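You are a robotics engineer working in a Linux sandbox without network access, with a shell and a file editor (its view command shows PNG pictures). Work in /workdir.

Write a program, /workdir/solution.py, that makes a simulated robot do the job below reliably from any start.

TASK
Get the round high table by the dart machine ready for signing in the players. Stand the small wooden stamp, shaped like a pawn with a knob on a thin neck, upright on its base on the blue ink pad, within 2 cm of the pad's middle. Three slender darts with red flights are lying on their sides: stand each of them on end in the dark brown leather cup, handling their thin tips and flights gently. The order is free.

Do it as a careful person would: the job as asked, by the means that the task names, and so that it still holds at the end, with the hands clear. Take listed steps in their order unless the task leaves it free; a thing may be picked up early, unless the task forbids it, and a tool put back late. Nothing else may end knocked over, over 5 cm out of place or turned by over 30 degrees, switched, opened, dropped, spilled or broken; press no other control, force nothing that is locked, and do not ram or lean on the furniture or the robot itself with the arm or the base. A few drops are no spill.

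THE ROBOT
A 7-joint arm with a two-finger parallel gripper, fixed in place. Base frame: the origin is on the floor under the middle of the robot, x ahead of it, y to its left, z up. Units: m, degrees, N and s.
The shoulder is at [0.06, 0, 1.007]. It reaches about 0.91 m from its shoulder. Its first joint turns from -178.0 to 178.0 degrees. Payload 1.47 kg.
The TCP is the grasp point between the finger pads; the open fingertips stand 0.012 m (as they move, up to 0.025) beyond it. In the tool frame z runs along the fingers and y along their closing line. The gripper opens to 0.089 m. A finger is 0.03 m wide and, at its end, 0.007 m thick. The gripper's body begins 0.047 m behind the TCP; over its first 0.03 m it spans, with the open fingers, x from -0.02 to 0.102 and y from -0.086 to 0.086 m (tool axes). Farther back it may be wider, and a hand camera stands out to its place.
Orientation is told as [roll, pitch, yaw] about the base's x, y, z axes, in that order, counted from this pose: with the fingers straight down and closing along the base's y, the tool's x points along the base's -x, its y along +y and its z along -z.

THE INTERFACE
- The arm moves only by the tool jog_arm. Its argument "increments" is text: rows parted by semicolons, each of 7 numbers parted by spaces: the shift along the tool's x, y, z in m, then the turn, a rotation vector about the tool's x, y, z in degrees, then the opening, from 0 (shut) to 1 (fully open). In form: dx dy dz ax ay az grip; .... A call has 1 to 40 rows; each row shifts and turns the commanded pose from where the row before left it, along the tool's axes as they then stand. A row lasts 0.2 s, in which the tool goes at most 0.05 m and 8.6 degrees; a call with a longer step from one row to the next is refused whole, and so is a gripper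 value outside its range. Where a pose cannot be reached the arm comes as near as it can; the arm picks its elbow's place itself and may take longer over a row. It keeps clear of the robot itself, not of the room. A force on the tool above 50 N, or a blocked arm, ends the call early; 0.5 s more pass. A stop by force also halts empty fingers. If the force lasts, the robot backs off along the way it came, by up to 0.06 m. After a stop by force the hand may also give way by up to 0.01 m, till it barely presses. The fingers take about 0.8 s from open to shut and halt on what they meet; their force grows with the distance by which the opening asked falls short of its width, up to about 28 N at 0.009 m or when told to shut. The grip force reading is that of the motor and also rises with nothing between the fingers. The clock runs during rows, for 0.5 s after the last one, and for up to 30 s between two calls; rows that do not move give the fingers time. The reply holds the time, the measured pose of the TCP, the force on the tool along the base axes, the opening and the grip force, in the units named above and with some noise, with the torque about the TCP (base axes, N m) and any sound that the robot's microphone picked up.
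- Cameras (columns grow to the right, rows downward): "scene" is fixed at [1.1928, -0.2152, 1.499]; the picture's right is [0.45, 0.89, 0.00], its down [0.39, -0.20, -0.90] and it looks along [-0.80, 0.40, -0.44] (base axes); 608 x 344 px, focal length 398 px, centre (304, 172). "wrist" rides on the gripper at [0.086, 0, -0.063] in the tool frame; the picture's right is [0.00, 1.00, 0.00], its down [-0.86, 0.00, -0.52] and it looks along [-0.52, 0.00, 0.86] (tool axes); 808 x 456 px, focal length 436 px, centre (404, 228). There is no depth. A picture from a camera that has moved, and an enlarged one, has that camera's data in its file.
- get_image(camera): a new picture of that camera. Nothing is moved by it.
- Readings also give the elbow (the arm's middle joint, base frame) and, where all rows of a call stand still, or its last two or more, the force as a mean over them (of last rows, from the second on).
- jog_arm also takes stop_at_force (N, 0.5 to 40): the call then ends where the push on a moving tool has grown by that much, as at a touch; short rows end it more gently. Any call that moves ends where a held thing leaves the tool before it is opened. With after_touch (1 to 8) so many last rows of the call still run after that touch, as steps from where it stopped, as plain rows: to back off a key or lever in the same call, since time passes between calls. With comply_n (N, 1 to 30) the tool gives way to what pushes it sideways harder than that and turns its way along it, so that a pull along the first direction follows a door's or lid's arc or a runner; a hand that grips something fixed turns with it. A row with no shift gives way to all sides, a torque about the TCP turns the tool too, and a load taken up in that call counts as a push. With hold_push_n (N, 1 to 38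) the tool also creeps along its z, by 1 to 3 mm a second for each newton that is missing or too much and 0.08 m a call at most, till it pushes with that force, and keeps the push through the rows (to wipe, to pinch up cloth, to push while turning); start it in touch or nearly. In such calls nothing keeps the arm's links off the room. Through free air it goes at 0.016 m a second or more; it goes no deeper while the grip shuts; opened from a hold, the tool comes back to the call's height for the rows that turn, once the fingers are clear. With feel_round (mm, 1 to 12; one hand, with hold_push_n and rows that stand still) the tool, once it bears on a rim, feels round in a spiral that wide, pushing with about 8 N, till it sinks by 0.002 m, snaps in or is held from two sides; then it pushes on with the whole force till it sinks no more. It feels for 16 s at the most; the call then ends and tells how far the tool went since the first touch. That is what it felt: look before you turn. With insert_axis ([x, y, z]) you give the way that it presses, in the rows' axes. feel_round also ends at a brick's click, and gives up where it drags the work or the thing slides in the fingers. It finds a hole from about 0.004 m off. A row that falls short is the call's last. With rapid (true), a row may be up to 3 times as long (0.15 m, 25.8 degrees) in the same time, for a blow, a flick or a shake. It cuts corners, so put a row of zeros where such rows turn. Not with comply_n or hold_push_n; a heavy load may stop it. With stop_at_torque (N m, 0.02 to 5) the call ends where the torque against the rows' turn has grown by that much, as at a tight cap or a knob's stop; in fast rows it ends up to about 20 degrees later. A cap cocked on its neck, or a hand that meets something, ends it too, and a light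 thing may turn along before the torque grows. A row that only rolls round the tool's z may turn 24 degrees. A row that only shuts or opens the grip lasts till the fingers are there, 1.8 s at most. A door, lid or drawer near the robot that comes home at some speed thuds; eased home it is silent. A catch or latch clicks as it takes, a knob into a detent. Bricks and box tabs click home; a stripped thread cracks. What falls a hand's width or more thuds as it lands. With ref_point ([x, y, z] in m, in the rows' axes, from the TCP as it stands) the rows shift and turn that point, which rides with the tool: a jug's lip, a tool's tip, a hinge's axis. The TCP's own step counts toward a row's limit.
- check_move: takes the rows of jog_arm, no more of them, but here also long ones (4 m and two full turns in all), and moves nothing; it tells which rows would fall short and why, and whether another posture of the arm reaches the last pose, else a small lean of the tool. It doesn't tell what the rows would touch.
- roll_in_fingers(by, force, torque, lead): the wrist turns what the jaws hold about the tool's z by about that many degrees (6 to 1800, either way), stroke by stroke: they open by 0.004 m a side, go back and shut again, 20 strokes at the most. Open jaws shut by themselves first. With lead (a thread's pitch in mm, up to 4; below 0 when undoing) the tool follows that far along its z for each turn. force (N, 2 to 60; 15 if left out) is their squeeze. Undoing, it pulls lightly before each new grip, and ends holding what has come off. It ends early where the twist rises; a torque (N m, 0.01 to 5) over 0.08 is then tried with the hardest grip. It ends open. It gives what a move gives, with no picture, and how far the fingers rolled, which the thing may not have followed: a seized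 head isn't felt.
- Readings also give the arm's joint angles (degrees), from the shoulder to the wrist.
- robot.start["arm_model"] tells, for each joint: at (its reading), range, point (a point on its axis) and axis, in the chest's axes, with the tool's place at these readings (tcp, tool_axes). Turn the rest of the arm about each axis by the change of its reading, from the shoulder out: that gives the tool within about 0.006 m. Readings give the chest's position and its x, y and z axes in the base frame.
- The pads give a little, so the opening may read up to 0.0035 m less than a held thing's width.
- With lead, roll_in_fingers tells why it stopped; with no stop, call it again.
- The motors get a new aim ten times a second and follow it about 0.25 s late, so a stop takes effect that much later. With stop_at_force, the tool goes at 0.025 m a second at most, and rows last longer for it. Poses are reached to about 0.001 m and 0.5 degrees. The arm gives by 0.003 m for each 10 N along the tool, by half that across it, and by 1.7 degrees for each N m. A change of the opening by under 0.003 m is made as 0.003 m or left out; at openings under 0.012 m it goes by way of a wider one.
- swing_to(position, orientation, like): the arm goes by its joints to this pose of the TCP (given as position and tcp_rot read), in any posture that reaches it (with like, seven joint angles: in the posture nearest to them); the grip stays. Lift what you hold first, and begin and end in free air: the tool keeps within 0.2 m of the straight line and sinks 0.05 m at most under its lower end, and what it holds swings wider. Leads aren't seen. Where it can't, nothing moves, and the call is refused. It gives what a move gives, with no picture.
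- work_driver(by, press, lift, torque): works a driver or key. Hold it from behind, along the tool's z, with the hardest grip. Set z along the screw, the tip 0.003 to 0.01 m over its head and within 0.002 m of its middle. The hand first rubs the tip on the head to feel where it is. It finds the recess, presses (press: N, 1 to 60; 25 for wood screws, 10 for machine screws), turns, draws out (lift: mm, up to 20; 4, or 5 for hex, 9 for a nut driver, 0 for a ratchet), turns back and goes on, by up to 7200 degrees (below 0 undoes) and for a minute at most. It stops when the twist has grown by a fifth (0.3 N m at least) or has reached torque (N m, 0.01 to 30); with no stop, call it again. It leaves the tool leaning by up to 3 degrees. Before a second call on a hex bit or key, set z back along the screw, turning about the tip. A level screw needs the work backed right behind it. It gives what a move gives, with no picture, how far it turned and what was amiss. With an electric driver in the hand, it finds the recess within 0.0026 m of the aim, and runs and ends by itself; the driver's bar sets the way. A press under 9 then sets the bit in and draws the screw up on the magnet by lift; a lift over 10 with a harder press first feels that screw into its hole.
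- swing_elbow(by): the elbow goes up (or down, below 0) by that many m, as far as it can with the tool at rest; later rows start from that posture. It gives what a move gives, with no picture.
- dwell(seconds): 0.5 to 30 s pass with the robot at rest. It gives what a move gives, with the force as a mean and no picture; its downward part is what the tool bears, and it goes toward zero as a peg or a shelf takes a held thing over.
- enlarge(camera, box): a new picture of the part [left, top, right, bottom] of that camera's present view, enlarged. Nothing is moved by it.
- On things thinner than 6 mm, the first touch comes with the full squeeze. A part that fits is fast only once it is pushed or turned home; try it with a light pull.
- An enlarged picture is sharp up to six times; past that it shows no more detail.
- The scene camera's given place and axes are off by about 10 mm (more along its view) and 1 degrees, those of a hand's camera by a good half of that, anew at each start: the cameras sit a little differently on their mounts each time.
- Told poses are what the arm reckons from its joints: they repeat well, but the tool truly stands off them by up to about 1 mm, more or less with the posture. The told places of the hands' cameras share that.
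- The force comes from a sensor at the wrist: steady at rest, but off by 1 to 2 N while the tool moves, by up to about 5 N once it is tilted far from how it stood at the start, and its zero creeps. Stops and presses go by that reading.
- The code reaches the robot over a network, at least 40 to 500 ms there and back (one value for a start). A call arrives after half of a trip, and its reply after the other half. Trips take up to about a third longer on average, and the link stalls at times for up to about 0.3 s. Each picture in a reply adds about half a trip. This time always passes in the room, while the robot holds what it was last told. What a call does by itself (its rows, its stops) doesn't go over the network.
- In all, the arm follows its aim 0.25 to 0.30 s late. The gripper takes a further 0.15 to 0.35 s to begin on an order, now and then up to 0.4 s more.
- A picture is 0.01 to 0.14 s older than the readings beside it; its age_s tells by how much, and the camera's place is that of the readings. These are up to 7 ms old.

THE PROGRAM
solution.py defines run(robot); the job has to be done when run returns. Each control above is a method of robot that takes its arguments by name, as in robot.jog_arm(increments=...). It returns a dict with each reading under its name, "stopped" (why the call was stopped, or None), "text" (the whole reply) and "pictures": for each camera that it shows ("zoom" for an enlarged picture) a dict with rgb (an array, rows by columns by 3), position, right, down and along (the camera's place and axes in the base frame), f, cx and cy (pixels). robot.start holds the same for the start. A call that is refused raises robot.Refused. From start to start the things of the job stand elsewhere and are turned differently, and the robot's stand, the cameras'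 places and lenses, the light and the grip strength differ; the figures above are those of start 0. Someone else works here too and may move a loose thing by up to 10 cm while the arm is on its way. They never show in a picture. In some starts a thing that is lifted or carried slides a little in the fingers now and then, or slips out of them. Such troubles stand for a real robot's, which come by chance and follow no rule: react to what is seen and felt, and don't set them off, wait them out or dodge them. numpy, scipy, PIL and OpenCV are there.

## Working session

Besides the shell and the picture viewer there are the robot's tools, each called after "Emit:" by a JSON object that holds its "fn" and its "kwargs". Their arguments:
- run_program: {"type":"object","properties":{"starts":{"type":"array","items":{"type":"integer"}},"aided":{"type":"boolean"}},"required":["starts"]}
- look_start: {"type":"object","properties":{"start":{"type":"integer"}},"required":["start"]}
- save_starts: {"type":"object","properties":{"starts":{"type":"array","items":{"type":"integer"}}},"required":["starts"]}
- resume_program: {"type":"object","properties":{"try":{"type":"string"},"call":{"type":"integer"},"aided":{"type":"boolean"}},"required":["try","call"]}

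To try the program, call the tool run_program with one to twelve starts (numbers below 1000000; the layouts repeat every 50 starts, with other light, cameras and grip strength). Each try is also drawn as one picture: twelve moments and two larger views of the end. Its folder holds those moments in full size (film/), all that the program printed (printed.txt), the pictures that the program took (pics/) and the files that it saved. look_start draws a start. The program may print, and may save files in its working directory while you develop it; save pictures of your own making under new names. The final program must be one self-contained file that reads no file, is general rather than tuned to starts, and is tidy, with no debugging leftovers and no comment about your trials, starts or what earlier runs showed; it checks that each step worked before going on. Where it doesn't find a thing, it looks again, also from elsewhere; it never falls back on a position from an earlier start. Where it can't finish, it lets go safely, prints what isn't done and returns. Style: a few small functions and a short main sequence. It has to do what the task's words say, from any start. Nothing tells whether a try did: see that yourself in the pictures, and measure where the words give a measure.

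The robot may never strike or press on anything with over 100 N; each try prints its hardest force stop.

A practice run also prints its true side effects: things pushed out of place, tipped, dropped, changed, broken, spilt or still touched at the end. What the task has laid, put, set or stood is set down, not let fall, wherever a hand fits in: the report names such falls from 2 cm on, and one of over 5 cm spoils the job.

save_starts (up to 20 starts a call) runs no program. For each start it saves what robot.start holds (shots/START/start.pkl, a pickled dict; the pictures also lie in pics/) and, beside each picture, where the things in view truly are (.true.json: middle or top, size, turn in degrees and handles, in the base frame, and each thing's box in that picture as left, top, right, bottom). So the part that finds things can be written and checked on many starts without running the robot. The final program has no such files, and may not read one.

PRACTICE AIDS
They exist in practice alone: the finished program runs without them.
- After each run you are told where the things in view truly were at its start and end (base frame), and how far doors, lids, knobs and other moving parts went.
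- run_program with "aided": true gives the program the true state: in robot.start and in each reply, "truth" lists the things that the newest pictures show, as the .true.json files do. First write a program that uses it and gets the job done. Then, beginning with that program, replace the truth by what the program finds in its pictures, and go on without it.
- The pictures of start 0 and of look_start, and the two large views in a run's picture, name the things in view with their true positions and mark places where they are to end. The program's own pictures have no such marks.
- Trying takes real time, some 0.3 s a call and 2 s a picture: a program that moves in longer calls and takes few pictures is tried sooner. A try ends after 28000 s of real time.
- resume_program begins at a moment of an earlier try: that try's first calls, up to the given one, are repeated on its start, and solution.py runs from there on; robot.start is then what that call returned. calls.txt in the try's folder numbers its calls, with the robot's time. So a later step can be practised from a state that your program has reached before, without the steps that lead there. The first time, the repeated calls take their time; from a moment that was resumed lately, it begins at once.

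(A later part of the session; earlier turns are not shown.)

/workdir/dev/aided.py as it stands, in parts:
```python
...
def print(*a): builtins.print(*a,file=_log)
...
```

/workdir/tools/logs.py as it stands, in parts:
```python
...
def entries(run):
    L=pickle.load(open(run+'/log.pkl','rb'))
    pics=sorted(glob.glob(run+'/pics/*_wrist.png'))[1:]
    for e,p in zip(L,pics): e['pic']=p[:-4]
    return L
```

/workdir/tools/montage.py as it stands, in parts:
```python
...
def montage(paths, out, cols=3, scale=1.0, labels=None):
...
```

```bash
cd /workdir && cat dev/p2_table.py dev/p3_see.py
```

```text
# ---------------------------------------------------------------- what is where

@dataclass(eq=False)
class Thing:
    """`place` is the middle of its foot, or under a lying dart's barrel front; a dart's `yaw` points to its flight."""
    place: np.ndarray
    yaw: float = 0.0
    tilt: float = 0.0  # about its length

    @property
    def axes(self):
        return turn(UP, self.yaw) @ turn(heading(0), self.tilt)

    @property
    def knob(self):
        return self.place + KNOB_HEIGHT * self.axes[:, 2]

    def at(self, along):
        return self.place + np.multiply.outer(along, heading(self.yaw))


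# Upright cylinders that cover each thing: x and z of the top's middle in the thing's axes, radius, height on top of that.
CUP_POSTS = [(0, 0, CUP_RADIUS, CUP_HEIGHT)]
PAD_POSTS = [(x, 0, 0.043, PAD_HEIGHT) for x in (-0.025, 0.025)]
STAMP_POSTS = [(x, 0.006, 0.022, 0.016) for x in (-0.016, 0.016)] + [(0, z, 0.016, 0.016) for z in (0.035, KNOB_HEIGHT)]
TOKEN_POSTS = [(0, 0, 0.014, 0.003)]
DART_POSTS = [(x, 0, 0.006, 0.010) for x in np.arange(-0.015, 0.09, 0.012)] + [(x, 0, 0.018, 0.010) for x in (0.098, 0.114)]


@dataclass
class Table:
    middle: np.ndarray
    cup: Thing = None
    pad: Thing = None
    stamp: Thing = None
    token: Thing = None
    darts: list = field(default_factory=list)  # those that lie on the table
    flights: np.ndarray = field(default_factory=lambda: np.zeros((0, 3)))  # seen above the cup, from its middle

    def posts(self, *without):
        """The table and the things on it as upright cylinders: x, y, radius, top."""
        shapes = [(self.cup, CUP_POSTS), (self.pad, PAD_POSTS),
                  (self.stamp, STAMP_POSTS), (self.token, TOKEN_POSTS), *((dart, DART_POSTS) for dart in self.darts)]
        posts = [(*self.middle[:2], TABLE_RADIUS + 0.015, self.middle[2])]
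        for thing, shape in shapes:
            if thing is not None and thing not in without:
                for along, up, radius, height in shape:
                    x, y, z = thing.place + thing.axes @ [along, 0, up]
                    posts.append((x, y, radius, z + height))
        if self.cup is not None and self.cup not in without:
            spots = self.cup.place + np.unique((self.flights / 0.012).round(), axis=0) * 0.012
            posts += [(x, y, 0.010, self.cup.place[2] + DART_END + 0.004) for x, y, _ in spots]
        return posts

    def stamp_stands(self):
        return (None not in (self.stamp, self.pad) and abs(self.stamp.tilt) < 10
                and level_distance(self.stamp.place, self.pad.place) < 0.012)


# ---------------------------------------------------------------- pictures

RED, YELLOW, BLUE, DARK, WOOD = range(5)


def colour_cues(rgb):
    """For each pixel, how much it looks like a flight, brass or pale wood, ink, the cup and the table."""
    red, green, blue = cv2.split(cv2.GaussianBlur(np.array(rgb, np.float32), (0, 0), 0.7))
    wood = (red > 1.25 * green) & (green > 1.25 * blue) & (red < 2.5 * green) & (red > 30)
    level = 90.0
    if wood.sum() > 3000:
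        level, green = np.median(red[wood]), green * np.median((red + blue)[wood] / (2 * green[wood]))
    bright, off_wood = np.max([red, green, blue], axis=0), red + blue - 2 * green
    scale = np.maximum(bright, 0.6 * level) + 10
    cues = [np.minimum(red - green, off_wood) / (np.maximum(bright, level) + 10) / 0.6,
            np.minimum(green - blue, -off_wood) / scale / 0.3,
            (blue - np.maximum(red, green)) / scale / 0.5,
            np.log(level / (bright + 3)) / 2.2,
            (np.log((red + 6) / (np.maximum(green, blue) + 6)) - 0.03) / 0.24]
    return [cue.clip(0, 1).astype(np.float32) for cue in cues]


@dataclass
class View:
    """A picture with its camera: the columns of `axes` are right, down and along. Hidden pixels are nan."""
    cues: list
    position: np.ndarray
    axes: np.ndarray
    focal: float
    middle: np.ndarray

    @classmethod
    def of(cls, picture):
        axes = Rotation.from_matrix(np.column_stack([picture[k] for k in ("right", "down", "along")])).as_matrix()
        return cls(colour_cues(picture["rgb"]), np.array(picture["position"], float), axes,
                   picture["f"], np.array([picture["cx"], picture["cy"]]) - 0.5)

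    def remounted(self, mount):
        """The view as it truly is, if the camera is shifted by mount[:3] and turned by mount[3:6] on its mount."""
        axes = self.axes @ Rotation.from_rotvec(mount[3:6]).as_matrix()
        return replace(self, position=self.position + self.axes @ mount[:3], axes=axes)

    def pixels(self, points):
        local = (points - self.position) @ self.axes
        return (self.middle + self.focal * local[..., :2] / local[..., 2:].clip(1e-4)).clip(-9999, 9999)

    def on_level(self, pixels, height):
        rays = np.insert((pixels - self.middle) / self.focal, 2, 1, -1) @ self.axes.T
        return self.position + rays * (np.asarray(height)[..., None] - self.position[2]) / rays[..., 2:]

    def sample(self, cue, points):
        where = self.pixels(points).astype(np.float32).reshape(len(points), -1, 2)
        return cv2.remap(self.cues[cue], where, None, cv2.INTER_LINEAR, borderValue=np.nan).reshape(points.shape[:-1])

    def hide(self, points, margin):
        mask, hull = np.zeros(self.cues[0].shape, np.uint8), cv2.convexHull(self.pixels(points).astype(np.int32))
        cv2.drawContours(mask, [hull], 0, 1, cv2.FILLED)
        cv2.drawContours(mask, [hull], 0, 1, 2 * margin)
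        self.cues = [np.where(mask, np.float32("nan"), cue) for cue in self.cues]


def level_grid(middle, half, pitch):
    steps = np.arange(-round(half / pitch), round(half / pitch) + 1) * pitch
    return middle + np.stack([*np.meshgrid(steps, steps), np.zeros((len(steps),) * 2)], -1)


def find_table(views, height):
    """Middle of the disc of wood within the arm's reach."""
    grid = level_grid(height * UP, 1.2, 0.008)
    radius = level_distance(level_grid(np.zeros(3), TABLE_RADIUS + 0.06, 0.008), 0)
    disc = np.select([radius < TABLE_RADIUS, radius < TABLE_RADIUS + 0.06], [1.0, -1.0])
    wood = sum(np.nan_to_num(2 * view.sample(WOOD, grid) - 1) for view in views)
    score = cv2.filter2D(wood, -1, disc, borderType=cv2.BORDER_CONSTANT) * (level_distance(grid, 0) < 0.95)
    return grid[np.unravel_index(score.argmax(), score.shape)]


@dataclass
class Outline:
    """The edge of an upright prism that shows in one cue: points and outward normals in the thing's axes."""
    cue: int
    points: np.ndarray
    normals: np.ndarray
    low: float
    high: float

    @classmethod
    def box(cls, cue, rear, front, half, low, high):
        corners = np.array([(rear, -half, 0), (front, -half, 0), (front, half, 0), (rear, half, 0)])
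        sides = [np.linspace(a, b, int(np.linalg.norm(b - a) / 0.005) + 3)[1:-1] for a, b in zip(corners, np.roll(corners, -1, 0))]
        return cls(cue, np.vstack(sides), heading(np.repeat([-90.0, 0, 90, 180], list(map(len, sides)))), low, high)

    @classmethod
    def disc(cls, cue, radius, height):
        normals = heading(np.arange(0.0, 360, 10))
        return cls(cue, radius * normals, normals, height, height)

    def contrast(self, view, places, yaws):
        """For many poses: by how much the cue is stronger inside the edge than outside, and what share of it is in sight."""
        spin = turn(UP, yaws).transpose(0, 2, 1)
        points, normals = places[:, None] + self.points @ spin, self.normals @ spin
        faces_camera = ((view.position - points) * normals).sum(-1) > 0
        points[..., 2] += np.where(faces_camera, self.low, self.high)
        offsets = np.array([-0.003, -0.001, 0.001, 0.003])
        steps = view.sample(self.cue, points[:, :, None] + normals[:, :, None] * offsets[:, None]) @ -np.sign(offsets) / 2
        return np.nan_to_num(steps).mean(1), np.isfinite(steps).mean(1)


@dataclass
class Pattern:
    """How a thing looks. It is sought at blobs of its first outline's cue; `least` is the contrast each outline needs."""
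    outlines: list
    least: tuple
    yaws: np.ndarray
    tilt: float = 0.0


FLIGHT = Outline.box(RED, SHAFT_END, DART_END, FLIGHT_HALF, DART_AXIS, DART_AXIS)
BARREL = Outline.box(YELLOW, 0, BARREL_END, 0.0045, DART_AXIS, DART_AXIS)
PATTERNS = {
    "dart": Pattern([FLIGHT, BARREL], (0.25, 0.25), np.arange(0.0, 360, 4)),
    "pad": Pattern([Outline.box(BLUE, -0.045, 0.045, 0.030, PAD_HEIGHT, PAD_HEIGHT)], (0.25,), np.arange(0.0, 180, 6)),
    "stamp": Pattern([Outline.box(YELLOW, -0.031, 0.031, 0.016, 0, 0.022)], (0.15,), np.arange(0.0, 180, 8)),
    "cup": Pattern([Outline.disc(DARK, CUP_RADIUS, CUP_HEIGHT), Outline.disc(DARK, CUP_INSIDE, CUP_HEIGHT)], (0.15, 0.1), np.zeros(1)),
    "token": Pattern([Outline.disc(YELLOW, 0.013, 0.002)], (0.5,), np.zeros(1)),
}


def blobs(view, outline, middle, height):
    """Places on a level where the outline's cue is strongest over about the outline's area."""
    grid = level_grid(np.append(middle[:2], height + (outline.low + outline.high) / 2), TABLE_RADIUS + 0.02, 0.003)
    width = np.ptp(outline.points[:, 1])
    strength = cv2.GaussianBlur(np.nan_to_num(view.sample(outline.cue, grid)), (0, 0), width / 0.009)
    peaks = (strength == ndimage.maximum_filter(strength, int(width / 0.003))) & (strength > 0.12)
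    peaks &= level_distance(grid, middle) < TABLE_RADIUS + 0.01
    return grid[peaks][np.argsort(-strength[peaks])[:6]] * [1, 1, 0] + height * UP


def fit(view, pattern, blob):
    """The pose near a blob that suits a pattern best."""
    centre, span = pattern.outlines[0].points.mean(0), np.ptp(pattern.outlines[0].points[:, 1]) / 4

    def rate(poses):
        places = blob + poses * [1, 1, 0] - turn(UP, poses[:, 2]) @ centre
        return places, np.array([outline.contrast(view, places, poses[:, 2]) for outline in pattern.outlines])

    shifts = np.linspace(-span, span, 2 * int(span / 0.004) + 3)
    poses = np.array(list(product(shifts, shifts, pattern.yaws)))
    for size in (1, 1, 0.5, 0.5, 0.25, 0.25, 0.12, 0.06):
        best = poses[rate(poses)[1][:, 0].sum(0).argmax()]
        poses = best + size * np.array(list(product((0, -0.002, 0.002), (0, -0.002, 0.002), (0, -2, 2))))
    places, rating = rate(best[None])
    contrast, share = rating[:, :, 0].T
    return Thing(places[0], best[2]), contrast / np.maximum(share, 0.01), share
```

```bash
cd /workdir && cat dev/p5_job.py
```

```text
# ---------------------------------------------------------------- taking a thing

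SPARE = 0.004  # room that every planned pose keeps


def inward(arm, position):
    return unit((arm.model.shoulder - position) * [1, 1, 0])


def lowest_finger_point(rot):
    return (rot[..., 2, :] @ finger_points(NARROW).T).min(-1)


def approach(arm, position, rot, wide, narrow):
    """Stages on the way to a grip: high and near, both with a free view of the thing, just above it, and there."""
    near = position + 0.04 * UP - 0.08 * rot[..., 2] * [1, 1, 0]
    high = near + 0.11 * UP + 0.05 * inward(arm, position)
    return [(high, rot, wide), (near, rot, wide), (position + 0.012 * UP, rot, narrow), (position, rot, narrow)]


def cheapest(cost, spare):
    """Index of the cheapest way that has room, wider room counting for it; None if there is none."""
    cost = np.where(spare > SPARE, cost - 400 * spare.clip(0, 0.02), np.inf)
    return cost.argmin() if np.isfinite(cost.min()) else None


def close_in(arm, eye, table, find, pose, wide, narrow):
    """Comes down to just above a grip, looking twice on the way; returns the thing as last seen."""
    thing = find()
    high = approach(arm, *pose(thing), wide, narrow)[0]
    arm.travel(arm.model.solve(high[0][None], high[1][None])[0][0], table.posts())
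    arm.jaws(wide)
    for stage in (1, 2):
        eye.look(table)
        before, thing = thing, find()
        if thing is None or level_distance(thing.place, before.place) > 0.012:
            raise Trouble("the thing is no longer where it was")
        stages = approach(arm, *(part[None] for part in pose(thing)), wide, narrow)[stage:]
        if arm.model.rate(stages, table.posts(thing))[1][0] < -0.002:
            raise Trouble("something is in the hand's way")
        arm.move(stages[0][0][0], stages[0][1][0], stages[0][2])
    return thing


# ---------------------------------------------------------------- the stamp

ROUND_KNOB = 0.06  # opening


def knob_pose(table, stamp, rot):
    """Poses with the knob between the fingers, which stay above the table."""
    short = np.maximum(0, table.middle[2] + 0.003 - stamp.knob[2] - lowest_finger_point(rot))
    return stamp.knob - np.asarray(short / -rot[..., 2, 2])[..., None] * rot[..., 2], rot


def pad_ways(arm, table, stamp, position, rot):
    """For a stamp taken in this pose: the ways to stand it on the pad, their postures above it and the cheapest."""
    askew = np.arange(0, 360, 15.0)
    motion = turn(UP, table.pad.yaw + askew) @ stamp.axes.T
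    goal, rot = table.pad.place + PAD_HEIGHT * UP + motion @ (position - stamp.place), motion @ rot
    stages = [(spot, rot, ROUND_KNOB) for spot in (goal, goal - 0.05 * rot[..., 2], goal + 0.02 * UP)]
    q, spare = arm.model.rate(stages, table.posts(table.stamp, table.pad))
    return goal, q, cheapest(0.3 * np.abs(wrapped(askew, 180)) + 8 * np.abs(q - arm.posture).sum(1), spare)


def knob_grip(arm, table):
    """Tool axes in which the knob can be taken and the stamp then stood on the pad."""
    stamp = table.stamp
    azimuth, slant = np.array(list(product(np.arange(0.0, 360, 15), (0.0, 15, 30, 45, 55)))).T
    rot = slanted(azimuth, slant)
    q, spare = arm.model.rate(approach(arm, *knob_pose(table, stamp, rot), FULL_OPENING, ROUND_KNOB), table.posts(stamp))
    spare[np.abs(rot[:, :, 1] @ stamp.axes[:, 2]) > 0.5] = -1  # a finger would meet the neck
    cost = 0.3 * np.abs(slant - 15) + 4 * np.abs(q[:, 6]) + 40 * (rot[:, :, 2] @ stamp.axes[:, 2] > -0.6)
    while (best := cheapest(cost, spare)) is not None:
        if pad_ways(arm, table, stamp, *knob_pose(table, stamp, rot[best]))[2] is not None:
            return rot[best]
        spare[best] = -1
    return None


def take_stamp(arm, eye, table, rot):
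    """Returns the stamp as it stood and the pose in which it was taken."""
    stamp = close_in(arm, eye, table, lambda: table.stamp, lambda s: knob_pose(table, s, rot), FULL_OPENING, ROUND_KNOB)
    arm.feel(*knob_pose(table, stamp, rot))
    if not 0.02 < arm.jaws(0.0) < 0.034:
        arm.jaws(ROUND_KNOB)
        raise Trouble("the fingers missed the stamp's knob")
    position, rot = arm.aim
    table.stamp, arm.load = None, (stamp.place + box_points(*STAMP_BASE) @ stamp.axes.T - position) @ rot
    arm.move(position + 0.025 * UP + 0.01 * inward(arm, position))
    return stamp, position, rot


def set_stamp_on_pad(arm, eye, table, taken):
    for _ in range(4):
        pad = table.pad
        goal, q, best = pad_ways(arm, table, *taken)
        if best is None:
            raise Trouble("the pad is out of reach")
        arm.travel(q[best], table.posts())
        eye.look(table)
        if level_distance(table.pad.place, pad.place) < 0.008:
            break
    if not arm.feel(goal[best] + table.pad.place - pad.place - 0.015 * UP, force=2.5):
        raise Trouble("the stamp met no pad")
    arm.let_go(ROUND_KNOB)
    table.stamp = Thing(table.pad.place + PAD_HEIGHT * UP, table.pad.yaw)
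    arm.draw_back(0.05)


def move_stamp(arm, eye, table):
    """Stands the stamp on the pad; tells whether it could be reached."""
    rot = knob_grip(arm, table)
    if rot is not None:
        set_stamp_on_pad(arm, eye, table, take_stamp(arm, eye, table, rot))
    return rot is not None


# ---------------------------------------------------------------- the darts

ON_SHAFT, ON_BARREL = 0.074, 0.030  # where the fingers' low corner meets a dart
LOW_CORNER = np.array([-FINGER_HALF, 0.0, FINGER_END])
LEAN = 12.0  # of a dart that is let go in the cup, away from the hand


def dart_pose(place, yaw, along, facing, slant):
    """Poses with the fingers on the table, astride a dart. They face its flight (0) or its tip (180), or nearly so."""
    rot = slanted(yaw + facing, slant)
    return place + np.asarray(along)[..., None] * heading(yaw) - rot @ LOW_CORNER, rot


def astride(facing):
    """Opening that takes in a dart which lies this much askew."""
    return NARROW + 0.035 * np.abs(np.tan(np.radians(facing)))


def choose_dart_grip(arm, table, dart, alongs, skews, ends, slants):
    """The grip (place along the dart, facing, slant) with the least skew that has room; None if none has."""
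    for skew in skews:
        along, facing, slant = np.array(list(product(alongs, {end + way * skew for end in ends for way in (1, -1)}, slants)), float).T
        stages = approach(arm, *dart_pose(dart.place, dart.yaw, along, facing, slant), max(LOOKING, astride(skew)), astride(skew))
        q, spare = arm.model.rate(stages, table.posts(dart))
        best = cheapest(1000 * np.abs(along - alongs[0]) + 0.2 * np.abs(slant - slants[0]) + 4 * np.abs(q[:, 6]), spare)
        if best is not None:
            return along[best], facing[best], slant[best]
    return None


def cup_grip(arm, table, dart):
    """A grip on the shaft with the fingers slanted toward the tip: only so do they fit into the cup's mouth."""
    return choose_dart_grip(arm, table, dart, [ON_SHAFT], [0], [180], [50, 45])


def any_grip(arm, table, dart):
    """A grip on the barrel. Fingers that come askew turn the dart as they shut."""
    return choose_dart_grip(arm, table, dart, [ON_BARREL, 0.012, 0.062], [0, 10, 20, 30, 45], [0, 180], [20, 8, 30, 40, 50, 60])


def take_dart(arm, eye, table, dart, grip):
    """Returns the grip as it is once the fingers have squared the dart."""
    def find():
        return min(table.darts, key=lambda other: level_distance(other.at(0.06), dart.at(0.06)), default=None)

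    along, facing, slant = grip
    dart = close_in(arm, eye, table, find, lambda d: dart_pose(d.place, d.yaw, *grip), max(LOOKING, astride(facing)), astride(facing))
    touched = arm.feel(arm.aim[0] - 0.022 * UP)
    if touched and arm.opening > NARROW + 0.001:  # the fingertips go forward as they shut
        arm.move(arm.aim[0] + 0.005 * UP)
        arm.jaws(NARROW)
        touched = arm.feel(arm.aim[0] - 0.010 * UP)
    if not touched:
        raise Trouble("the fingers met no table")
    if not 0.002 < arm.jaws(0.0) < 0.012:
        arm.jaws(NARROW)
        raise Trouble("the fingers missed the dart")
    table.darts.remove(dart)
    skew = wrapped(facing, 180)
    held = dart.at(along) + np.outer(np.linspace(0, DART_END, 9) - along, heading(dart.yaw + skew)) + DART_AXIS * UP
    arm.load = (held - arm.position) @ arm.rot
    arm.move(arm.aim[0] + 0.025 * UP + 0.01 * inward(arm, arm.position))
    return along, facing - skew, slant


def free_spot(arm, table, grip):
    """Where to lay a held dart so that it is easily taken for the cup: the posture above that spot, and the dart there."""
    middles = level_grid(table.middle, TABLE_RADIUS, 0.03).reshape(-1, 3)
    middles, yaws = np.repeat(middles, 18, 0), np.tile(np.arange(0, 360, 20.0), len(middles))
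    places = middles - 0.05 * heading(yaws)
    outline = places[:, None] + np.linspace(TIP, DART_END, 9)[:, None] * heading(yaws)[:, None]
    posts = table.posts()
    free = (level_distance(outline, table.middle).max(1) < TABLE_RADIUS - 0.04) & (gap_to(posts[1:], outline) > 0.03)
    cost = level_distance(middles, arm.position) + 0.002 * np.abs(wrapped(yaws - bearing(inward(arm, middles))))
    order = np.flatnonzero(free)[cost[free].argsort()]
    for next_grip in ((ON_SHAFT, 180, 50), (ON_BARREL, 0, 8)):  # the second takes one more laying
        for some in np.array_split(order, len(order) // 100 + 1):
            position, rot = dart_pose(places[some], yaws[some], *grip)
            q, spare = arm.model.rate([(position, rot, NARROW), (position + 0.025 * UP, rot, NARROW)], posts)
            for nudge in (-0.015, 0.015):
                if (spare > 0.012).any():
                    again = dart_pose(places[some] + nudge * inward(arm, places[some]), yaws[some], *next_grip)
                    spare = np.minimum(spare, arm.model.rate(approach(arm, *again, LOOKING, NARROW), posts)[1])
            if (good := spare > 0.012).any():
                return q[good.argmax()], Thing(places[some][good.argmax()], yaws[some][good.argmax()])
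    raise Trouble("there is no free spot to lay the dart on")


def lay_dart_anew(arm, table, grip):
    q, laid = free_spot(arm, table, grip)
    arm.travel(q, table.posts())
    arm.feel(arm.aim[0] - 0.035 * UP)
    arm.let_go(NARROW)
    table.darts.append(laid)
    arm.move(arm.aim[0] + 0.025 * UP)


def cup_stages(table, load, azimuth):
    """Stages that bring a held dart into the cup from each azimuth, how far ahead it ends and how high off the floor."""
    ahead, front, axis = heading(azimuth), load[0], unit(load[-1] - load[0])
    forward, aside = ahead @ table.flights.T, np.abs(heading(azimuth + 90) @ table.flights.T)
    in_lane = (aside < FLIGHT_HALF + 0.003) | (forward < -0.020)
    reach = np.minimum(0.021, np.where(in_lane, forward, 1).min(1, initial=1) - 0.007)
    foot = reach - (CUP_HEIGHT - CUP_FLOOR) * np.tan(np.radians(LEAN))
    upright = np.degrees(np.arctan2(-axis[0], -axis[2]))

    def pose(along, height, lean):
        rot = slanted(azimuth + 180, lean - upright)
        return table.cup.place + np.multiply(along, ahead.T).T + np.multiply.outer(height, UP) - rot @ front, rot

    position, rot = pose(foot, CUP_FLOOR, LEAN)
    near_rim = table.cup.place + CUP_HEIGHT * UP - (CUP_INSIDE - 0.0025) * ahead
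    overlap = FINGER_HALF + 0.002 - np.einsum("ni,ni->n", near_rim - position, rot[:, :, 0])
    gap = np.maximum(0.001, overlap / -rot[:, 2, 0])
    poses = [pose(-0.04, CUP_HEIGHT + 0.055, LEAN), pose(foot - 0.002, CUP_HEIGHT + 0.025, LEAN),
             pose(foot - 0.002, CUP_FLOOR + gap + 0.045, LEAN - 6), pose(foot, CUP_FLOOR + gap, LEAN)]
    return [(*p, NARROW) for p in poses], reach, gap


def choose_cup_side(arm, table):
    """The azimuth from which a held dart gets deepest into the cup, past the flights that stand there."""
    azimuth = np.arange(0.0, 360, 6)
    stages, reach, gap = cup_stages(table, arm.load, azimuth)
    q, spare = arm.model.rate(stages, table.posts(table.cup))
    usable = spare > 2 * SPARE
    cost = 4000 * gap - 2000 * reach + np.abs(q - arm.posture).sum(1)
    if len(table.flights) == 0:  # the first two lean 84 degrees apart, if they can, and the last goes between them
        cost += 30 * ~np.any([np.roll(usable, way * 7) & np.roll(usable, way * 14) for way in (1, -1)], axis=0)
    elif table.darts:
        apart = wrapped(azimuth - bearing(table.flights.mean(0)))
        between = np.round((azimuth - apart / 2) / 6).astype(int) % len(azimuth)
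        cost += 0.5 * np.abs(np.abs(apart) - 84) + 15 * ~usable[between]
    best = cheapest(cost, np.where(gap < 0.03, spare, -1))
    print("   usable", "".join(".#"[u] for u in usable * 1), "out", int(bearing(table.cup.place - arm.model.shoulder)) % 360, "r %.2f" % level_distance(table.cup.place, arm.model.shoulder))
    if best is None:
        raise Trouble("the hand cannot get a dart into the cup")
    return azimuth[best:best + 1]


def stand_dart_in_cup(arm, eye, table):
    for _ in range(4):
        cup, azimuth = table.cup, choose_cup_side(arm, table)
        arm.travel(arm.model.solve(*cup_stages(table, arm.load, azimuth)[0][0][:2])[0][0], table.posts())
        eye.look(table)
        if level_distance(table.cup.place, cup.place) < 0.012:
            break
    stages, reach, gap = cup_stages(table, arm.load, azimuth)
    over, midway, end = [(position[0], rot[0]) for position, rot, _ in stages[1:]]
    arm.move(*over)
    eye.look(table)
    arm.move(*midway, step=0.012)
    touched = arm.feel(*end, force=1.5)
    print("   cup: azimuth", azimuth, "reach", reach.round(4), "gap", gap.round(4), "touched", touched, (arm.position - end[0]).round(4))
    arm.let_go(0.012)
    position, rot = arm.aim
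    arm.move(position - 0.03 * rot[:, 2], step=0.008)
    arm.move(position - 0.05 * rot[:, 2] + 0.005 * UP, opening=0.04, step=0.005)
    arm.glide(position - 0.10 * rot[:, 2] + 0.03 * UP, opening=FULL_OPENING)
    table.flights = np.vstack([table.flights, 0.03 * heading(azimuth)])
    eye.look_into_cup(table)


def move_a_dart(arm, eye, table, darts):
    """Puts one of these darts in the cup, or else lays one so that it can be taken for the cup; tells whether it could."""
    darts = sorted(darts, key=lambda dart: level_distance(dart.place, arm.model.shoulder))
    for choose, dart in product((cup_grip, any_grip), darts):
        if grip := choose(arm, table, dart):
            if choose is any_grip: print("   stage", *grip)
            grip = take_dart(arm, eye, table, dart, grip)
            stand_dart_in_cup(arm, eye, table) if choose is cup_grip else lay_dart_anew(arm, table, grip)
            return True
    return False


def next_step(arm, eye, table):
    """First the darts that the stamp on the pad or darts in the cup would shut in, then the stamp, then the other darts."""
    close = [dart for dart in table.darts if level_distance([table.pad.place, table.cup.place], dart.at(ON_BARREL)).min() < 0.11]
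    if not (move_a_dart(arm, eye, table, close) or (not table.stamp_stands() and move_stamp(arm, eye, table))
            or move_a_dart(arm, eye, table, table.darts)):
        raise Trouble("what is left cannot be reached")
```

```bash
cd /workdir && cat dev/aided.py dev/collect.py tools/lay.py tools/logs.py tools/data.py tools/fake.py
```

```text
import pickle, time, sys, builtins
_log=open('log.txt','w',buffering=1)
def print(*a): builtins.print(*a,file=_log)
class Eye:
    def __init__(s, arm): s.arm=arm; s.log=[]
    def snap(s, tag):
        r=s.arm.robot.get_image(camera='wrist')
        s.log.append(dict(tag=tag,reading={k:v for k,v in r.items() if k not in('pictures','text')},arm={k:v for k,v in s.arm.reading.items() if k not in('pictures','text')},load=s.arm.load))
        pickle.dump(s.log,open('log.pkl','wb'))
        return r
    def look(s, table, tag='look'):
        r=s.snap(tag); s.take(table,r['truth']); return r
    def take(s,table,truth):
        for t in truth:
            c=np.array(t['centre']); c[2]=t['foot_top_z'][0]; n=t['name'].split()[-1]
            if n=='dart':
                if t['foot_top_z'][1]>1.015: continue
                d=Thing(c-0.0615*heading(t['yaw']),t['yaw'])
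                table.darts=[o for o in table.darts if level_distance(o.at(.06),c)>0.02]+[d]
            elif n!='stamp' or s.arm.load is None or len(s.arm.load)==9:
                if t['tilt']>3: print('TILTED',t)
                setattr(table,n,Thing(c,t['yaw']))
    def scene(s,table):
        table.darts=[]; s.take(table,s.arm.robot.get_image(camera='scene')['truth'])
    def aim(s,table,target,distance,azimuth,slant,posts=None):
        arm=s.arm; out=bearing(target-arm.model.shoulder)
        rot=turn(heading(out-90),np.arange(0,56,5.))@slanted(out+azimuth,slant)
        along=rot@np.array([-np.sin(np.radians(CAMERA_SLANT)),0,np.cos(np.radians(CAMERA_SLANT))])
        posts=posts or table.posts()
        q,spare=arm.model.rate([(target-distance*along-rot@CAMERA_AT,rot,FULL_OPENING)],posts)
        if spare.max()<0.01: print('no view',azimuth); return False
        arm.travel(q[(spare>0.01).argmax()],posts); return True
    def look_into_cup(s,table):
        rim=table.cup.place+CUP_HEIGHT*UP
        s.aim(table,rim,0.24,0,CAMERA_SLANT); v=View.of(s.look(table,'cup')['pictures']['wrist'])
        g=level_grid(table.cup.place+(CUP_HEIGHT+0.005)*UP,0.07,0.001); c=v.sample(g)+8
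        red=(np.log(c[...,0]/c[...,1])>1.1)&(c[...,0]>50)
        if red.any(): table.flights=(g[red]-table.cup.place)[::3]
        print('   flights',red.sum())
    def survey(s,table,cal=True):
        posts=table.posts()+[(*table.middle[:2],TABLE_RADIUS,table.middle[2]+0.1)]*cal
        out=-inward(s.arm,table.middle)
        for k in (-0.13,0.13):
            if s.aim(table,table.middle+k*out,0.44,0,CAMERA_SLANT,posts): s.look(table,'survey')
        s.scene(table)
        if not cal: return
        mid=np.mean([d.at(0.06) for d in table.darts],0)
        for d,az,sl in ((0.30,90,15),(0.30,0,50),(0.30,-90,15)):
            if s.aim(table,mid,d,az,sl): s.look(table,'calib')
class Spy:
    def __init__(s,r): s._r=r; s.start=r.start; s.Refused=r.Refused
    def __getattr__(s,n):
        def f(**kw):
            l=getattr(s._r,n)(**kw)
            if n in('jog_arm','swing_to'):
                extra=[x[:110] for x in l['text'].split('\n') if x.split(':')[0] not in ('time','position','tcp_rot','force','wrist_torque','opening','grip_force','joint angles','elbow','chest position','chest axes','joints allow a turn about the tool\'s z of','mean force')]
                s.line=f"{n[:3]} t{l['time']} {l['position']} F{l['force']} o{l['opening']} q{np.round(l['joint angles']).astype(int).tolist()} {extra or ''}"
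                if n=='swing_to': s.line+=' dq%d'%np.abs(np.array(kw['like'])-l['joint angles']).max()
            return l
        return f
_note=Arm.note
def note(s,reading,position,rot):
    s.reading=reading
    print('     ',s.robot.line,'err',np.round(1000*(s.position-position),1),'%.1f'%np.degrees(Rotation.from_matrix(rot.T@s.rot).magnitude()))
    return _note(s,reading,position,rot)
Arm.note=note
def run(robot):
    arm=Arm(Spy(robot)); eye=Eye(arm)
    table=Table(find_table([View.of(p) for p in robot.start['pictures'].values()],0.987))
    eye.survey(table); bad=0
    for k in range(16):
        try:
            if table.stamp_stands() and not table.darts: break
            was=table.stamp_stands(); print('STEP')
            next_step(arm,eye,table)
            if table.stamp_stands() and not was:
                eye.aim(table,table.pad.place,0.28,0,CAMERA_SLANT); eye.look(table,'pad')
        except Trouble as e:
            print('TROUBLE',e); bad+=1
            if arm.load is not None or bad>4: break
            eye.scene(table)
            try: arm.draw_back(0.05); eye.survey(table,False)
            except Trouble as e: print('TROUBLE2',e); break
    eye.survey(table,False)
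    print('END',[(t['name'][-5:],t['centre'],t['tilt']) for t in robot.get_image(camera='scene')['truth'] if 'dart' in t['name'] or 'stamp' in t['name']])
import pickle, time, sys, builtins
_log=open('log.txt','w',buffering=1)
def print(*a): builtins.print(*a,file=_log)
class Eye:
    def __init__(s, arm): s.arm=arm; s.log=[]
    def snap(s, tag):
        r=s.arm.robot.get_image(camera='wrist')
        s.log.append(dict(tag=tag,reading={k:v for k,v in r.items() if k not in('pictures','text')},arm={k:v for k,v in s.arm.reading.items() if k not in('pictures','text')},load=s.arm.load))
        pickle.dump(s.log,open('log.pkl','wb'))
        return r
    def look(s, table, tag='look'):
        r=s.snap(tag); s.take(table,r['truth']); return r
    def take(s,table,truth):
        for t in truth:
            c=np.array(t['centre']); c[2]=t['foot_top_z'][0]; n=t['name'].split()[-1]
            if n=='dart':
                if t['foot_top_z'][1]>1.015: continue
                d=Thing(c-0.0615*heading(t['yaw']),t['yaw'])
                table.darts=[o for o in table.darts if level_distance(o.at(.06),c)>0.02]+[d]
            elif n!='stamp' or s.arm.load is None or len(s.arm.load)==9:
                if t['tilt']>3: print('TILTED',t)
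                setattr(table,n,Thing(c,t['yaw']))
    def scene(s,table):
        table.darts=[]; s.take(table,s.arm.robot.get_image(camera='scene')['truth'])
    def aim(s,table,target,distance,azimuth,slant,posts=None):
        arm=s.arm; out=bearing(target-arm.model.shoulder)
        rot=turn(heading(out-90),np.arange(0,56,5.))@slanted(out+azimuth,slant)
        along=rot@np.array([-np.sin(np.radians(CAMERA_SLANT)),0,np.cos(np.radians(CAMERA_SLANT))])
        posts=posts or table.posts()
        q,spare=arm.model.rate([(target-distance*along-rot@CAMERA_AT,rot,FULL_OPENING)],posts)
        if spare.max()<0.01: print('no view',azimuth); return False
        arm.travel(q[(spare>0.01).argmax()],posts); return True
    def look_into_cup(s,table):
        rim=table.cup.place+CUP_HEIGHT*UP
        s.aim(table,rim,0.24,0,CAMERA_SLANT); v=View.of(s.look(table,'cup')['pictures']['wrist'])
        g=level_grid(table.cup.place+(CUP_HEIGHT+0.005)*UP,0.07,0.001); c=v.sample(g)+8
        red=(np.log(c[...,0]/c[...,1])>1.1)&(c[...,0]>50)
        if red.any(): table.flights=(g[red]-table.cup.place)[::3]
        print('   flights',red.sum())
    def survey(s,table,cal=True):
        posts=table.posts()+[(*table.middle[:2],TABLE_RADIUS,table.middle[2]+0.1)]*cal
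        out=-inward(s.arm,table.middle)
        for k in (-0.13,0.13):
            if s.aim(table,table.middle+k*out,0.44,0,CAMERA_SLANT,posts): s.look(table,'survey')
        s.scene(table)
        if not cal: return
        mid=np.mean([d.at(0.06) for d in table.darts],0)
        for d,az,sl in ((0.30,90,15),(0.30,0,50),(0.30,-90,15)):
            if s.aim(table,mid,d,az,sl): s.look(table,'calib')
class Spy:
    def __init__(s,r): s._r=r; s.start=r.start; s.Refused=r.Refused
    def __getattr__(s,n):
        def f(**kw):
            l=getattr(s._r,n)(**kw)
            if n in('jog_arm','swing_to'):
                extra=[x[:110] for x in l['text'].split('\n') if x.split(':')[0] not in ('time','position','tcp_rot','force','wrist_torque','opening','grip_force','joint angles','elbow','chest position','chest axes','joints allow a turn about the tool\'s z of','mean force')]
                s.line=f"{n[:3]} t{l['time']} {l['position']} F{l['force']} o{l['opening']} q{np.round(l['joint angles']).astype(int).tolist()} {extra or ''}"
                if n=='swing_to': s.line+=' dq%d'%np.abs(np.array(kw['like'])-l['joint angles']).max()
            return l
        return f
_note=Arm.note
def note(s,reading,position,rot):
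    s.reading=reading
    print('     ',s.robot.line,'err',np.round(1000*(s.position-position),1),'%.1f'%np.degrees(Rotation.from_matrix(rot.T@s.rot).magnitude()))
    return _note(s,reading,position,rot)
Arm.note=note
def run(robot):
    arm=Arm(Spy(robot)); eye=Eye(arm)
    table=Table(find_table([View.of(p) for p in robot.start['pictures'].values()],0.987))
    eye.survey(table)
    eye.aim(table,table.cup.place+CUP_HEIGHT*UP,0.24,0,CAMERA_SLANT); eye.look(table,'cup')
    eye.aim(table,table.stamp.knob,0.22,0,15); eye.look(table,'stamp')
import json,pickle,numpy as np,sys,os
def build(parts,extra=''):
    src=''.join(open('/workdir/dev/%s.py'%p).read() for p in parts)+extra
    import types; m=types.ModuleType('sol'); sys.modules['sol']=m
    open('/tmp/sol_%d.py'%os.getpid(),'w').write(src)
    exec(compile(src,'/tmp/sol_%d.py'%os.getpid(),'exec'),m.__dict__); return m
def start(n): return pickle.load(open('/workdir/shots/%d/start.pkl'%n,'rb'))
def things(n):
    a=json.load(open('/workdir/shots/%d/pics/000_scene.true.json'%n))['things']
    for t in json.load(open('/workdir/shots/%d/pics/000_wrist.true.json'%n))['things']:
        if not any(np.allclose(t['centre'],o['centre'],atol=2e-3) for o in a): a.append(t)
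    return a
def table(S,n,st=None):
    st=st or start(n)
    T=S.Table(S.find_table([S.View.of(p) for p in st['pictures'].values()],0.987))
    for t in things(n):
        c=np.array(t['centre']); c[2]=t['foot_top_z'][0]; k=t['name'].split()[-1]
        if k=='dart': T.darts.append(S.Thing(c-0.0615*S.heading(t['yaw']),t['yaw']))
        else: setattr(T,k,S.Thing(c,t['yaw']))
    return T
import pickle,glob,json,numpy as np,os
def entries(run):
    L=pickle.load(open(run+'/log.pkl','rb'))
    pics=sorted(glob.glob(run+'/pics/*_wrist.png'))[1:]
    for e,p in zip(L,pics): e['pic']=p[:-4]
    return L
import sys; sys.path.insert(0,'/workdir/tools')
from lay import *; from logs import *; from montage import montage; import cv2, cam
def pic(p): return cam.load(p)
def tool(S,a): return np.array(a['position']), S.Rotation.from_euler('xyz',a['tcp_rot'],degrees=True).as_matrix()@S.FINGERS_DOWN
def truth(S,tr):
    out=[]
    for t in tr:
        c=np.array(t['centre']); c[2]=t['foot_top_z'][0]; k=t['name'].split()[-1]
        if k=='dart':
            if t['foot_top_z'][1]>1.015: continue
            c=c-0.0615*S.heading(t['yaw']); c[2]=0.987
        out.append((k,S.Thing(c,t['yaw'])))
    return out
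def middle(S,run):
    return S.find_table([S.View.of(pic(run+'/pics/000_'+c)) for c in ('scene','wrist')],0.987)
import sys,time; sys.path.insert(0,'/workdir/tools')
from lay import *
import io,contextlib
S=build(['p1_arm','p2_table','p3_see','p5_job'])
R=S.Rotation
class FakeArm(S.Arm):
    def __init__(s,st):
        s.robot=None; s.reading=dict(st); s.model=S.Kinematics(st); s.free=S.Kinematics(st)
        s.free.low,s.free.high=np.radians(np.array(st['arm_model']['range'])).T; s.free.low[3]=np.radians(24)
        s.aim=s.position,s.rot; s.opening=S.FULL_OPENING; s.load=None; s.swings=0; s.short=0; s.maxh=0; s.via=0
    def put(s,q):
        p,r=s.model.forward(q[None])[:2]
        s.reading=dict(position=p[0],tcp_rot=R.from_matrix(r[0]@S.FINGERS_DOWN).as_euler('xyz',degrees=True),opening=s.opening,stopped=None); s.reading['joint angles']=np.degrees(q); s.aim=p[0],r[0]
        if s.load is not None: s.maxh=max(s.maxh,p[0][2]-0.987); s.via=max(s.via,S.level_distance(p[0],s.T.middle))
    def swing(s,q,p,r): s.swings+=1; s.put(q)
    def glide(s,position,rot=None,opening=None,step=0,**g):
        rot=s.aim[1] if rot is None else rot
        before=s.opening
        s.opening=s.opening if opening is None else opening
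        if g:
            low=position[2]+S.lowest_finger_point(rot)
            if s.load is not None and len(s.load)>9: position=position+0.015*S.UP
            elif low<0.987: position=position+(0.987-low)*S.UP
        q,ok=s.free.refine(s.posture[None],position[None],rot[None]); s.put(q[0])
        if not ok[0] or abs(q[0,6])>3.05: s.short+=1; print('SHORT',np.degrees(q[0]).round())
        if g: s.reading['stopped']='touch'
        if s.opening==0: s.reading['opening']=0.028 if before>0.05 else 0.004
        return bool(ok[0]) and not g
class Eye:
    def __init__(s,arm): s.arm=arm; s.n=[]
    def look(s,t): pass
    def look_into_cup(s,t):
        az=S.bearing(t.flights[-1]); k=sum(abs(S.wrapped(az-a))<45 for a in s.n); s.n.append(az)
        pts=np.array([(x-0.008*k)*S.heading(az)+y*S.heading(az+90) for x in (0.019,0.03,0.042) for y in (-0.015,0,0.015)])
        t.flights=np.vstack([t.flights[:-1],pts])
def one(n,seed=None,tip=False):
    st=start(n); T=table(S,n,st); arm=FakeArm(st); eye=Eye(arm); arm.T=T
    if seed is not None:
        rng=np.random.default_rng(seed*100+n)
        for d in T.darts:
            for _ in range(50):
                y=rng.uniform(0,360); e=S.Thing(d.at(0.06)-0.06*S.heading(y)+rng.uniform(-.04,.04,3)*[1,1,0],y); o=e.at(np.linspace(0,.123,9))
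                if S.gap_to(T.posts(d)[1:],o)>0.02 and S.level_distance(o,T.middle).max()<0.29: d.place,d.yaw=e.place,e.yaw; break
        if tip:
            for _ in range(50):
                e=S.Thing(T.stamp.place+0.016*S.UP,rng.uniform(0,360),90.); 
                if S.gap_to(T.posts(T.stamp)[1:],np.array([e.place,e.knob])-0.016*S.UP)>0.02: break
            T.stamp=e
    q=np.radians([0,-15,0,85,0,80,0.]); q[0]=np.radians(S.bearing(T.middle-arm.model.shoulder)); arm.put(q)
    buf=io.StringIO(); t0=time.process_time(); res='ok'
    with contextlib.redirect_stdout(buf):
        try:
            if tip: T.darts=[]
            for k in range(11):
                if not T.darts and T.stamp_stands(): break
                S.next_step(arm,eye,T)
            else: res='LOOP'
        except S.Trouble as e: res='TROUBLE '+str(e)
    return res,arm,buf.getvalue(),time.process_time()-t0
if __name__=='__main__':
    seed=None if sys.argv[1]=='-' else int(sys.argv[1]); tip='tip' in sys.argv
    ns=[int(a) for a in sys.argv[2:] if a.isdigit()] or range(40)
    for n in ns:
        res,arm,out,cpu=one(n,seed,tip)
        import re
        gaps=re.findall(r'azimuth \[(\d+)\.\] reach \[(\S+)\] gap \[(\S+)\]',out)
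        print(n,res,'sw',arm.swings,'short',arm.short,'maxh %.2f maxr %.2f cpu %.1f'%(arm.maxh,arm.via,cpu),[(int(a),int(float(b)*1000),int(float(c)*1000)) for a,b,c in gaps],[tuple(int(float(x)) for x in g) for g in re.findall(r'stage \S+ (\S+) (\S+)',out)])
        if 'v' in sys.argv: print(out)
```

```bash
cd /workdir && cat tools/cam.py tools/montage.py && ls runs/008_start2 runs/008_start2/pics && python3 -c "
import sys; sys.path.insert(0,'tools')
from data import *
L=entries('runs/008_start2')
for e in L: print(e['tag'],e['pic'],e['arm']['position'],e['arm']['tcp_rot'],e['arm']['opening'])
print(L[0]['reading']['truth'])
"
```

```text
import json, cv2, numpy as np
def load(p):
    d=json.load(open(p+'.json')); d={k:(np.array(v,float) if isinstance(v,list) else v) for k,v in d.items()}
    d['rgb']=cv2.imread(p+'.png')[:,:,::-1].copy(); return d
def hit(c,u,v,z):
    r=c['along']+c['right']*(u-c['cx'])/c['f']+c['down']*(v-c['cy'])/c['f']
    return c['position']+r*(z-c['position'][2])/r[2]
def proj(c,P):
    d=np.asarray(P,float)-c['position']; w=d@c['along']
    return np.stack([c['cx']+c['f']*(d@c['right'])/w,c['cy']+c['f']*(d@c['down'])/w],-1)
import sys, cv2, numpy as np
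def montage(paths, out, cols=3, scale=1.0, labels=None):
    ims=[cv2.imread(p) if isinstance(p,str) else p for p in paths]
    ims=[cv2.resize(i,None,fx=scale,fy=scale,interpolation=cv2.INTER_AREA if scale<1 else cv2.INTER_CUBIC) for i in ims]
    h=max(i.shape[0] for i in ims); w=max(i.shape[1] for i in ims)
    rows=(len(ims)+cols-1)//cols
    M=np.zeros((rows*h,cols*w,3),np.uint8)
    for k,i in enumerate(ims):
        r,c=divmod(k,cols)
        M[r*h:r*h+i.shape[0],c*w:c*w+i.shape[1]]=i
        if labels: cv2.putText(M,str(labels[k]),(c*w+4,r*h+18),0,0.6,(0,255,255),2)
    cv2.imwrite(out,M)
runs/008_start2:
calls.txt
film
film.png
log.pkl
log.txt
pics
printed.txt
solution.py

runs/008_start2/pics:
000_scene.json
000_scene.png
000_wrist.json
000_wrist.png
005_wrist.json
005_wrist.png
007_wrist.json
007_wrist.png
008_scene.json
008_scene.png
011_wrist.json
011_wrist.png
015_wrist.json
015_wrist.png
019_wrist.json
019_wrist.png
022_wrist.json
022_wrist.png
025_wrist.json
025_wrist.png
survey runs/008_start2/pics/005_wrist [0.4285, 0.1105, 1.3286] [0.0, 31.2, -163.4] 0.0888
survey runs/008_start2/pics/007_wrist [0.6488, 0.1772, 1.3228] [0.0, 35.7, -163.2] 0.0888
calib runs/008_start2/pics/011_wrist [0.6936, 0.0676, 1.1796] [20.8, 14.2, -80.0] 0.0888
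calib runs/008_start2/pics/015_wrist [0.661, 0.048, 1.1641] [0.2, 50.0, -175.3] 0.0888
calib runs/008_start2/pics/019_wrist [0.6963, 0.0357, 1.1794] [-20.8, 14.0, 89.1] 0.0888
cup runs/008_start2/pics/022_wrist [0.3626, 0.1885, 1.2187] [0.2, 31.1, -148.3] 0.0888
stamp runs/008_start2/pics/025_wrist [0.5488, 0.158, 1.1771] [-0.1, 15.0, -162.0] 0.0888
[{'name': 'rubber stamp', 'centre': [0.554, 0.16, 1.026], 'size': [0.062, 0.032, 0.078], 'yaw': -135.0, 'tilt': 0, 'foot_top_z': [0.987, 1.065]}, {'name': 'ink pad', 'centre': [0.611, 0.256, 0.994], 'size': [0.1, 0.07, 0.013], 'yaw': 144.0, 'tilt': 0, 'foot_top_z': [0.987, 1.0]}, {'name': 'soft-tip dart', 'centre': [0.789, 0.165, 0.992], 'size': [0.123, 0.03, 0.01], 'yaw': 67.0, 'tilt': 0, 'foot_top_z': [0.987, 0.997]}, {'name': 'dice cup', 'centre': [0.398, 0.21, 1.032], 'size': [0.076, 0.074, 0.09], 'yaw': 9.0, 'tilt': 0, 'foot_top_z': [0.987, 1.077]}, {'name': 'soft-tip dart', 'centre': [0.736, 0.018, 0.992], 'size': [0.123, 0.03, 0.01], 'yaw': -130.0, 'tilt': 0, 'foot_top_z': [0.987, 0.997]}, {'name': 'soft-tip dart', 'centre': [0.767, -0.013, 0.992], 'size': [0.123, 0.03, 0.01], 'yaw': -137.0, 'tilt': 0, 'foot_top_z': [0.987, 0.997]}]
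```

```bash
cd /workdir && python3 -c "
import sys; sys.path.insert(0,'tools')
from data import *
L=entries('runs/008_start2')
montage([e['pic']+'.png' for e in L]+['runs/008_start2/pics/008_scene.png'],'/tmp/m.png',2,1.0,[e['tag'] for e in L]+['scene'])
"
```

```text
(no output)
```

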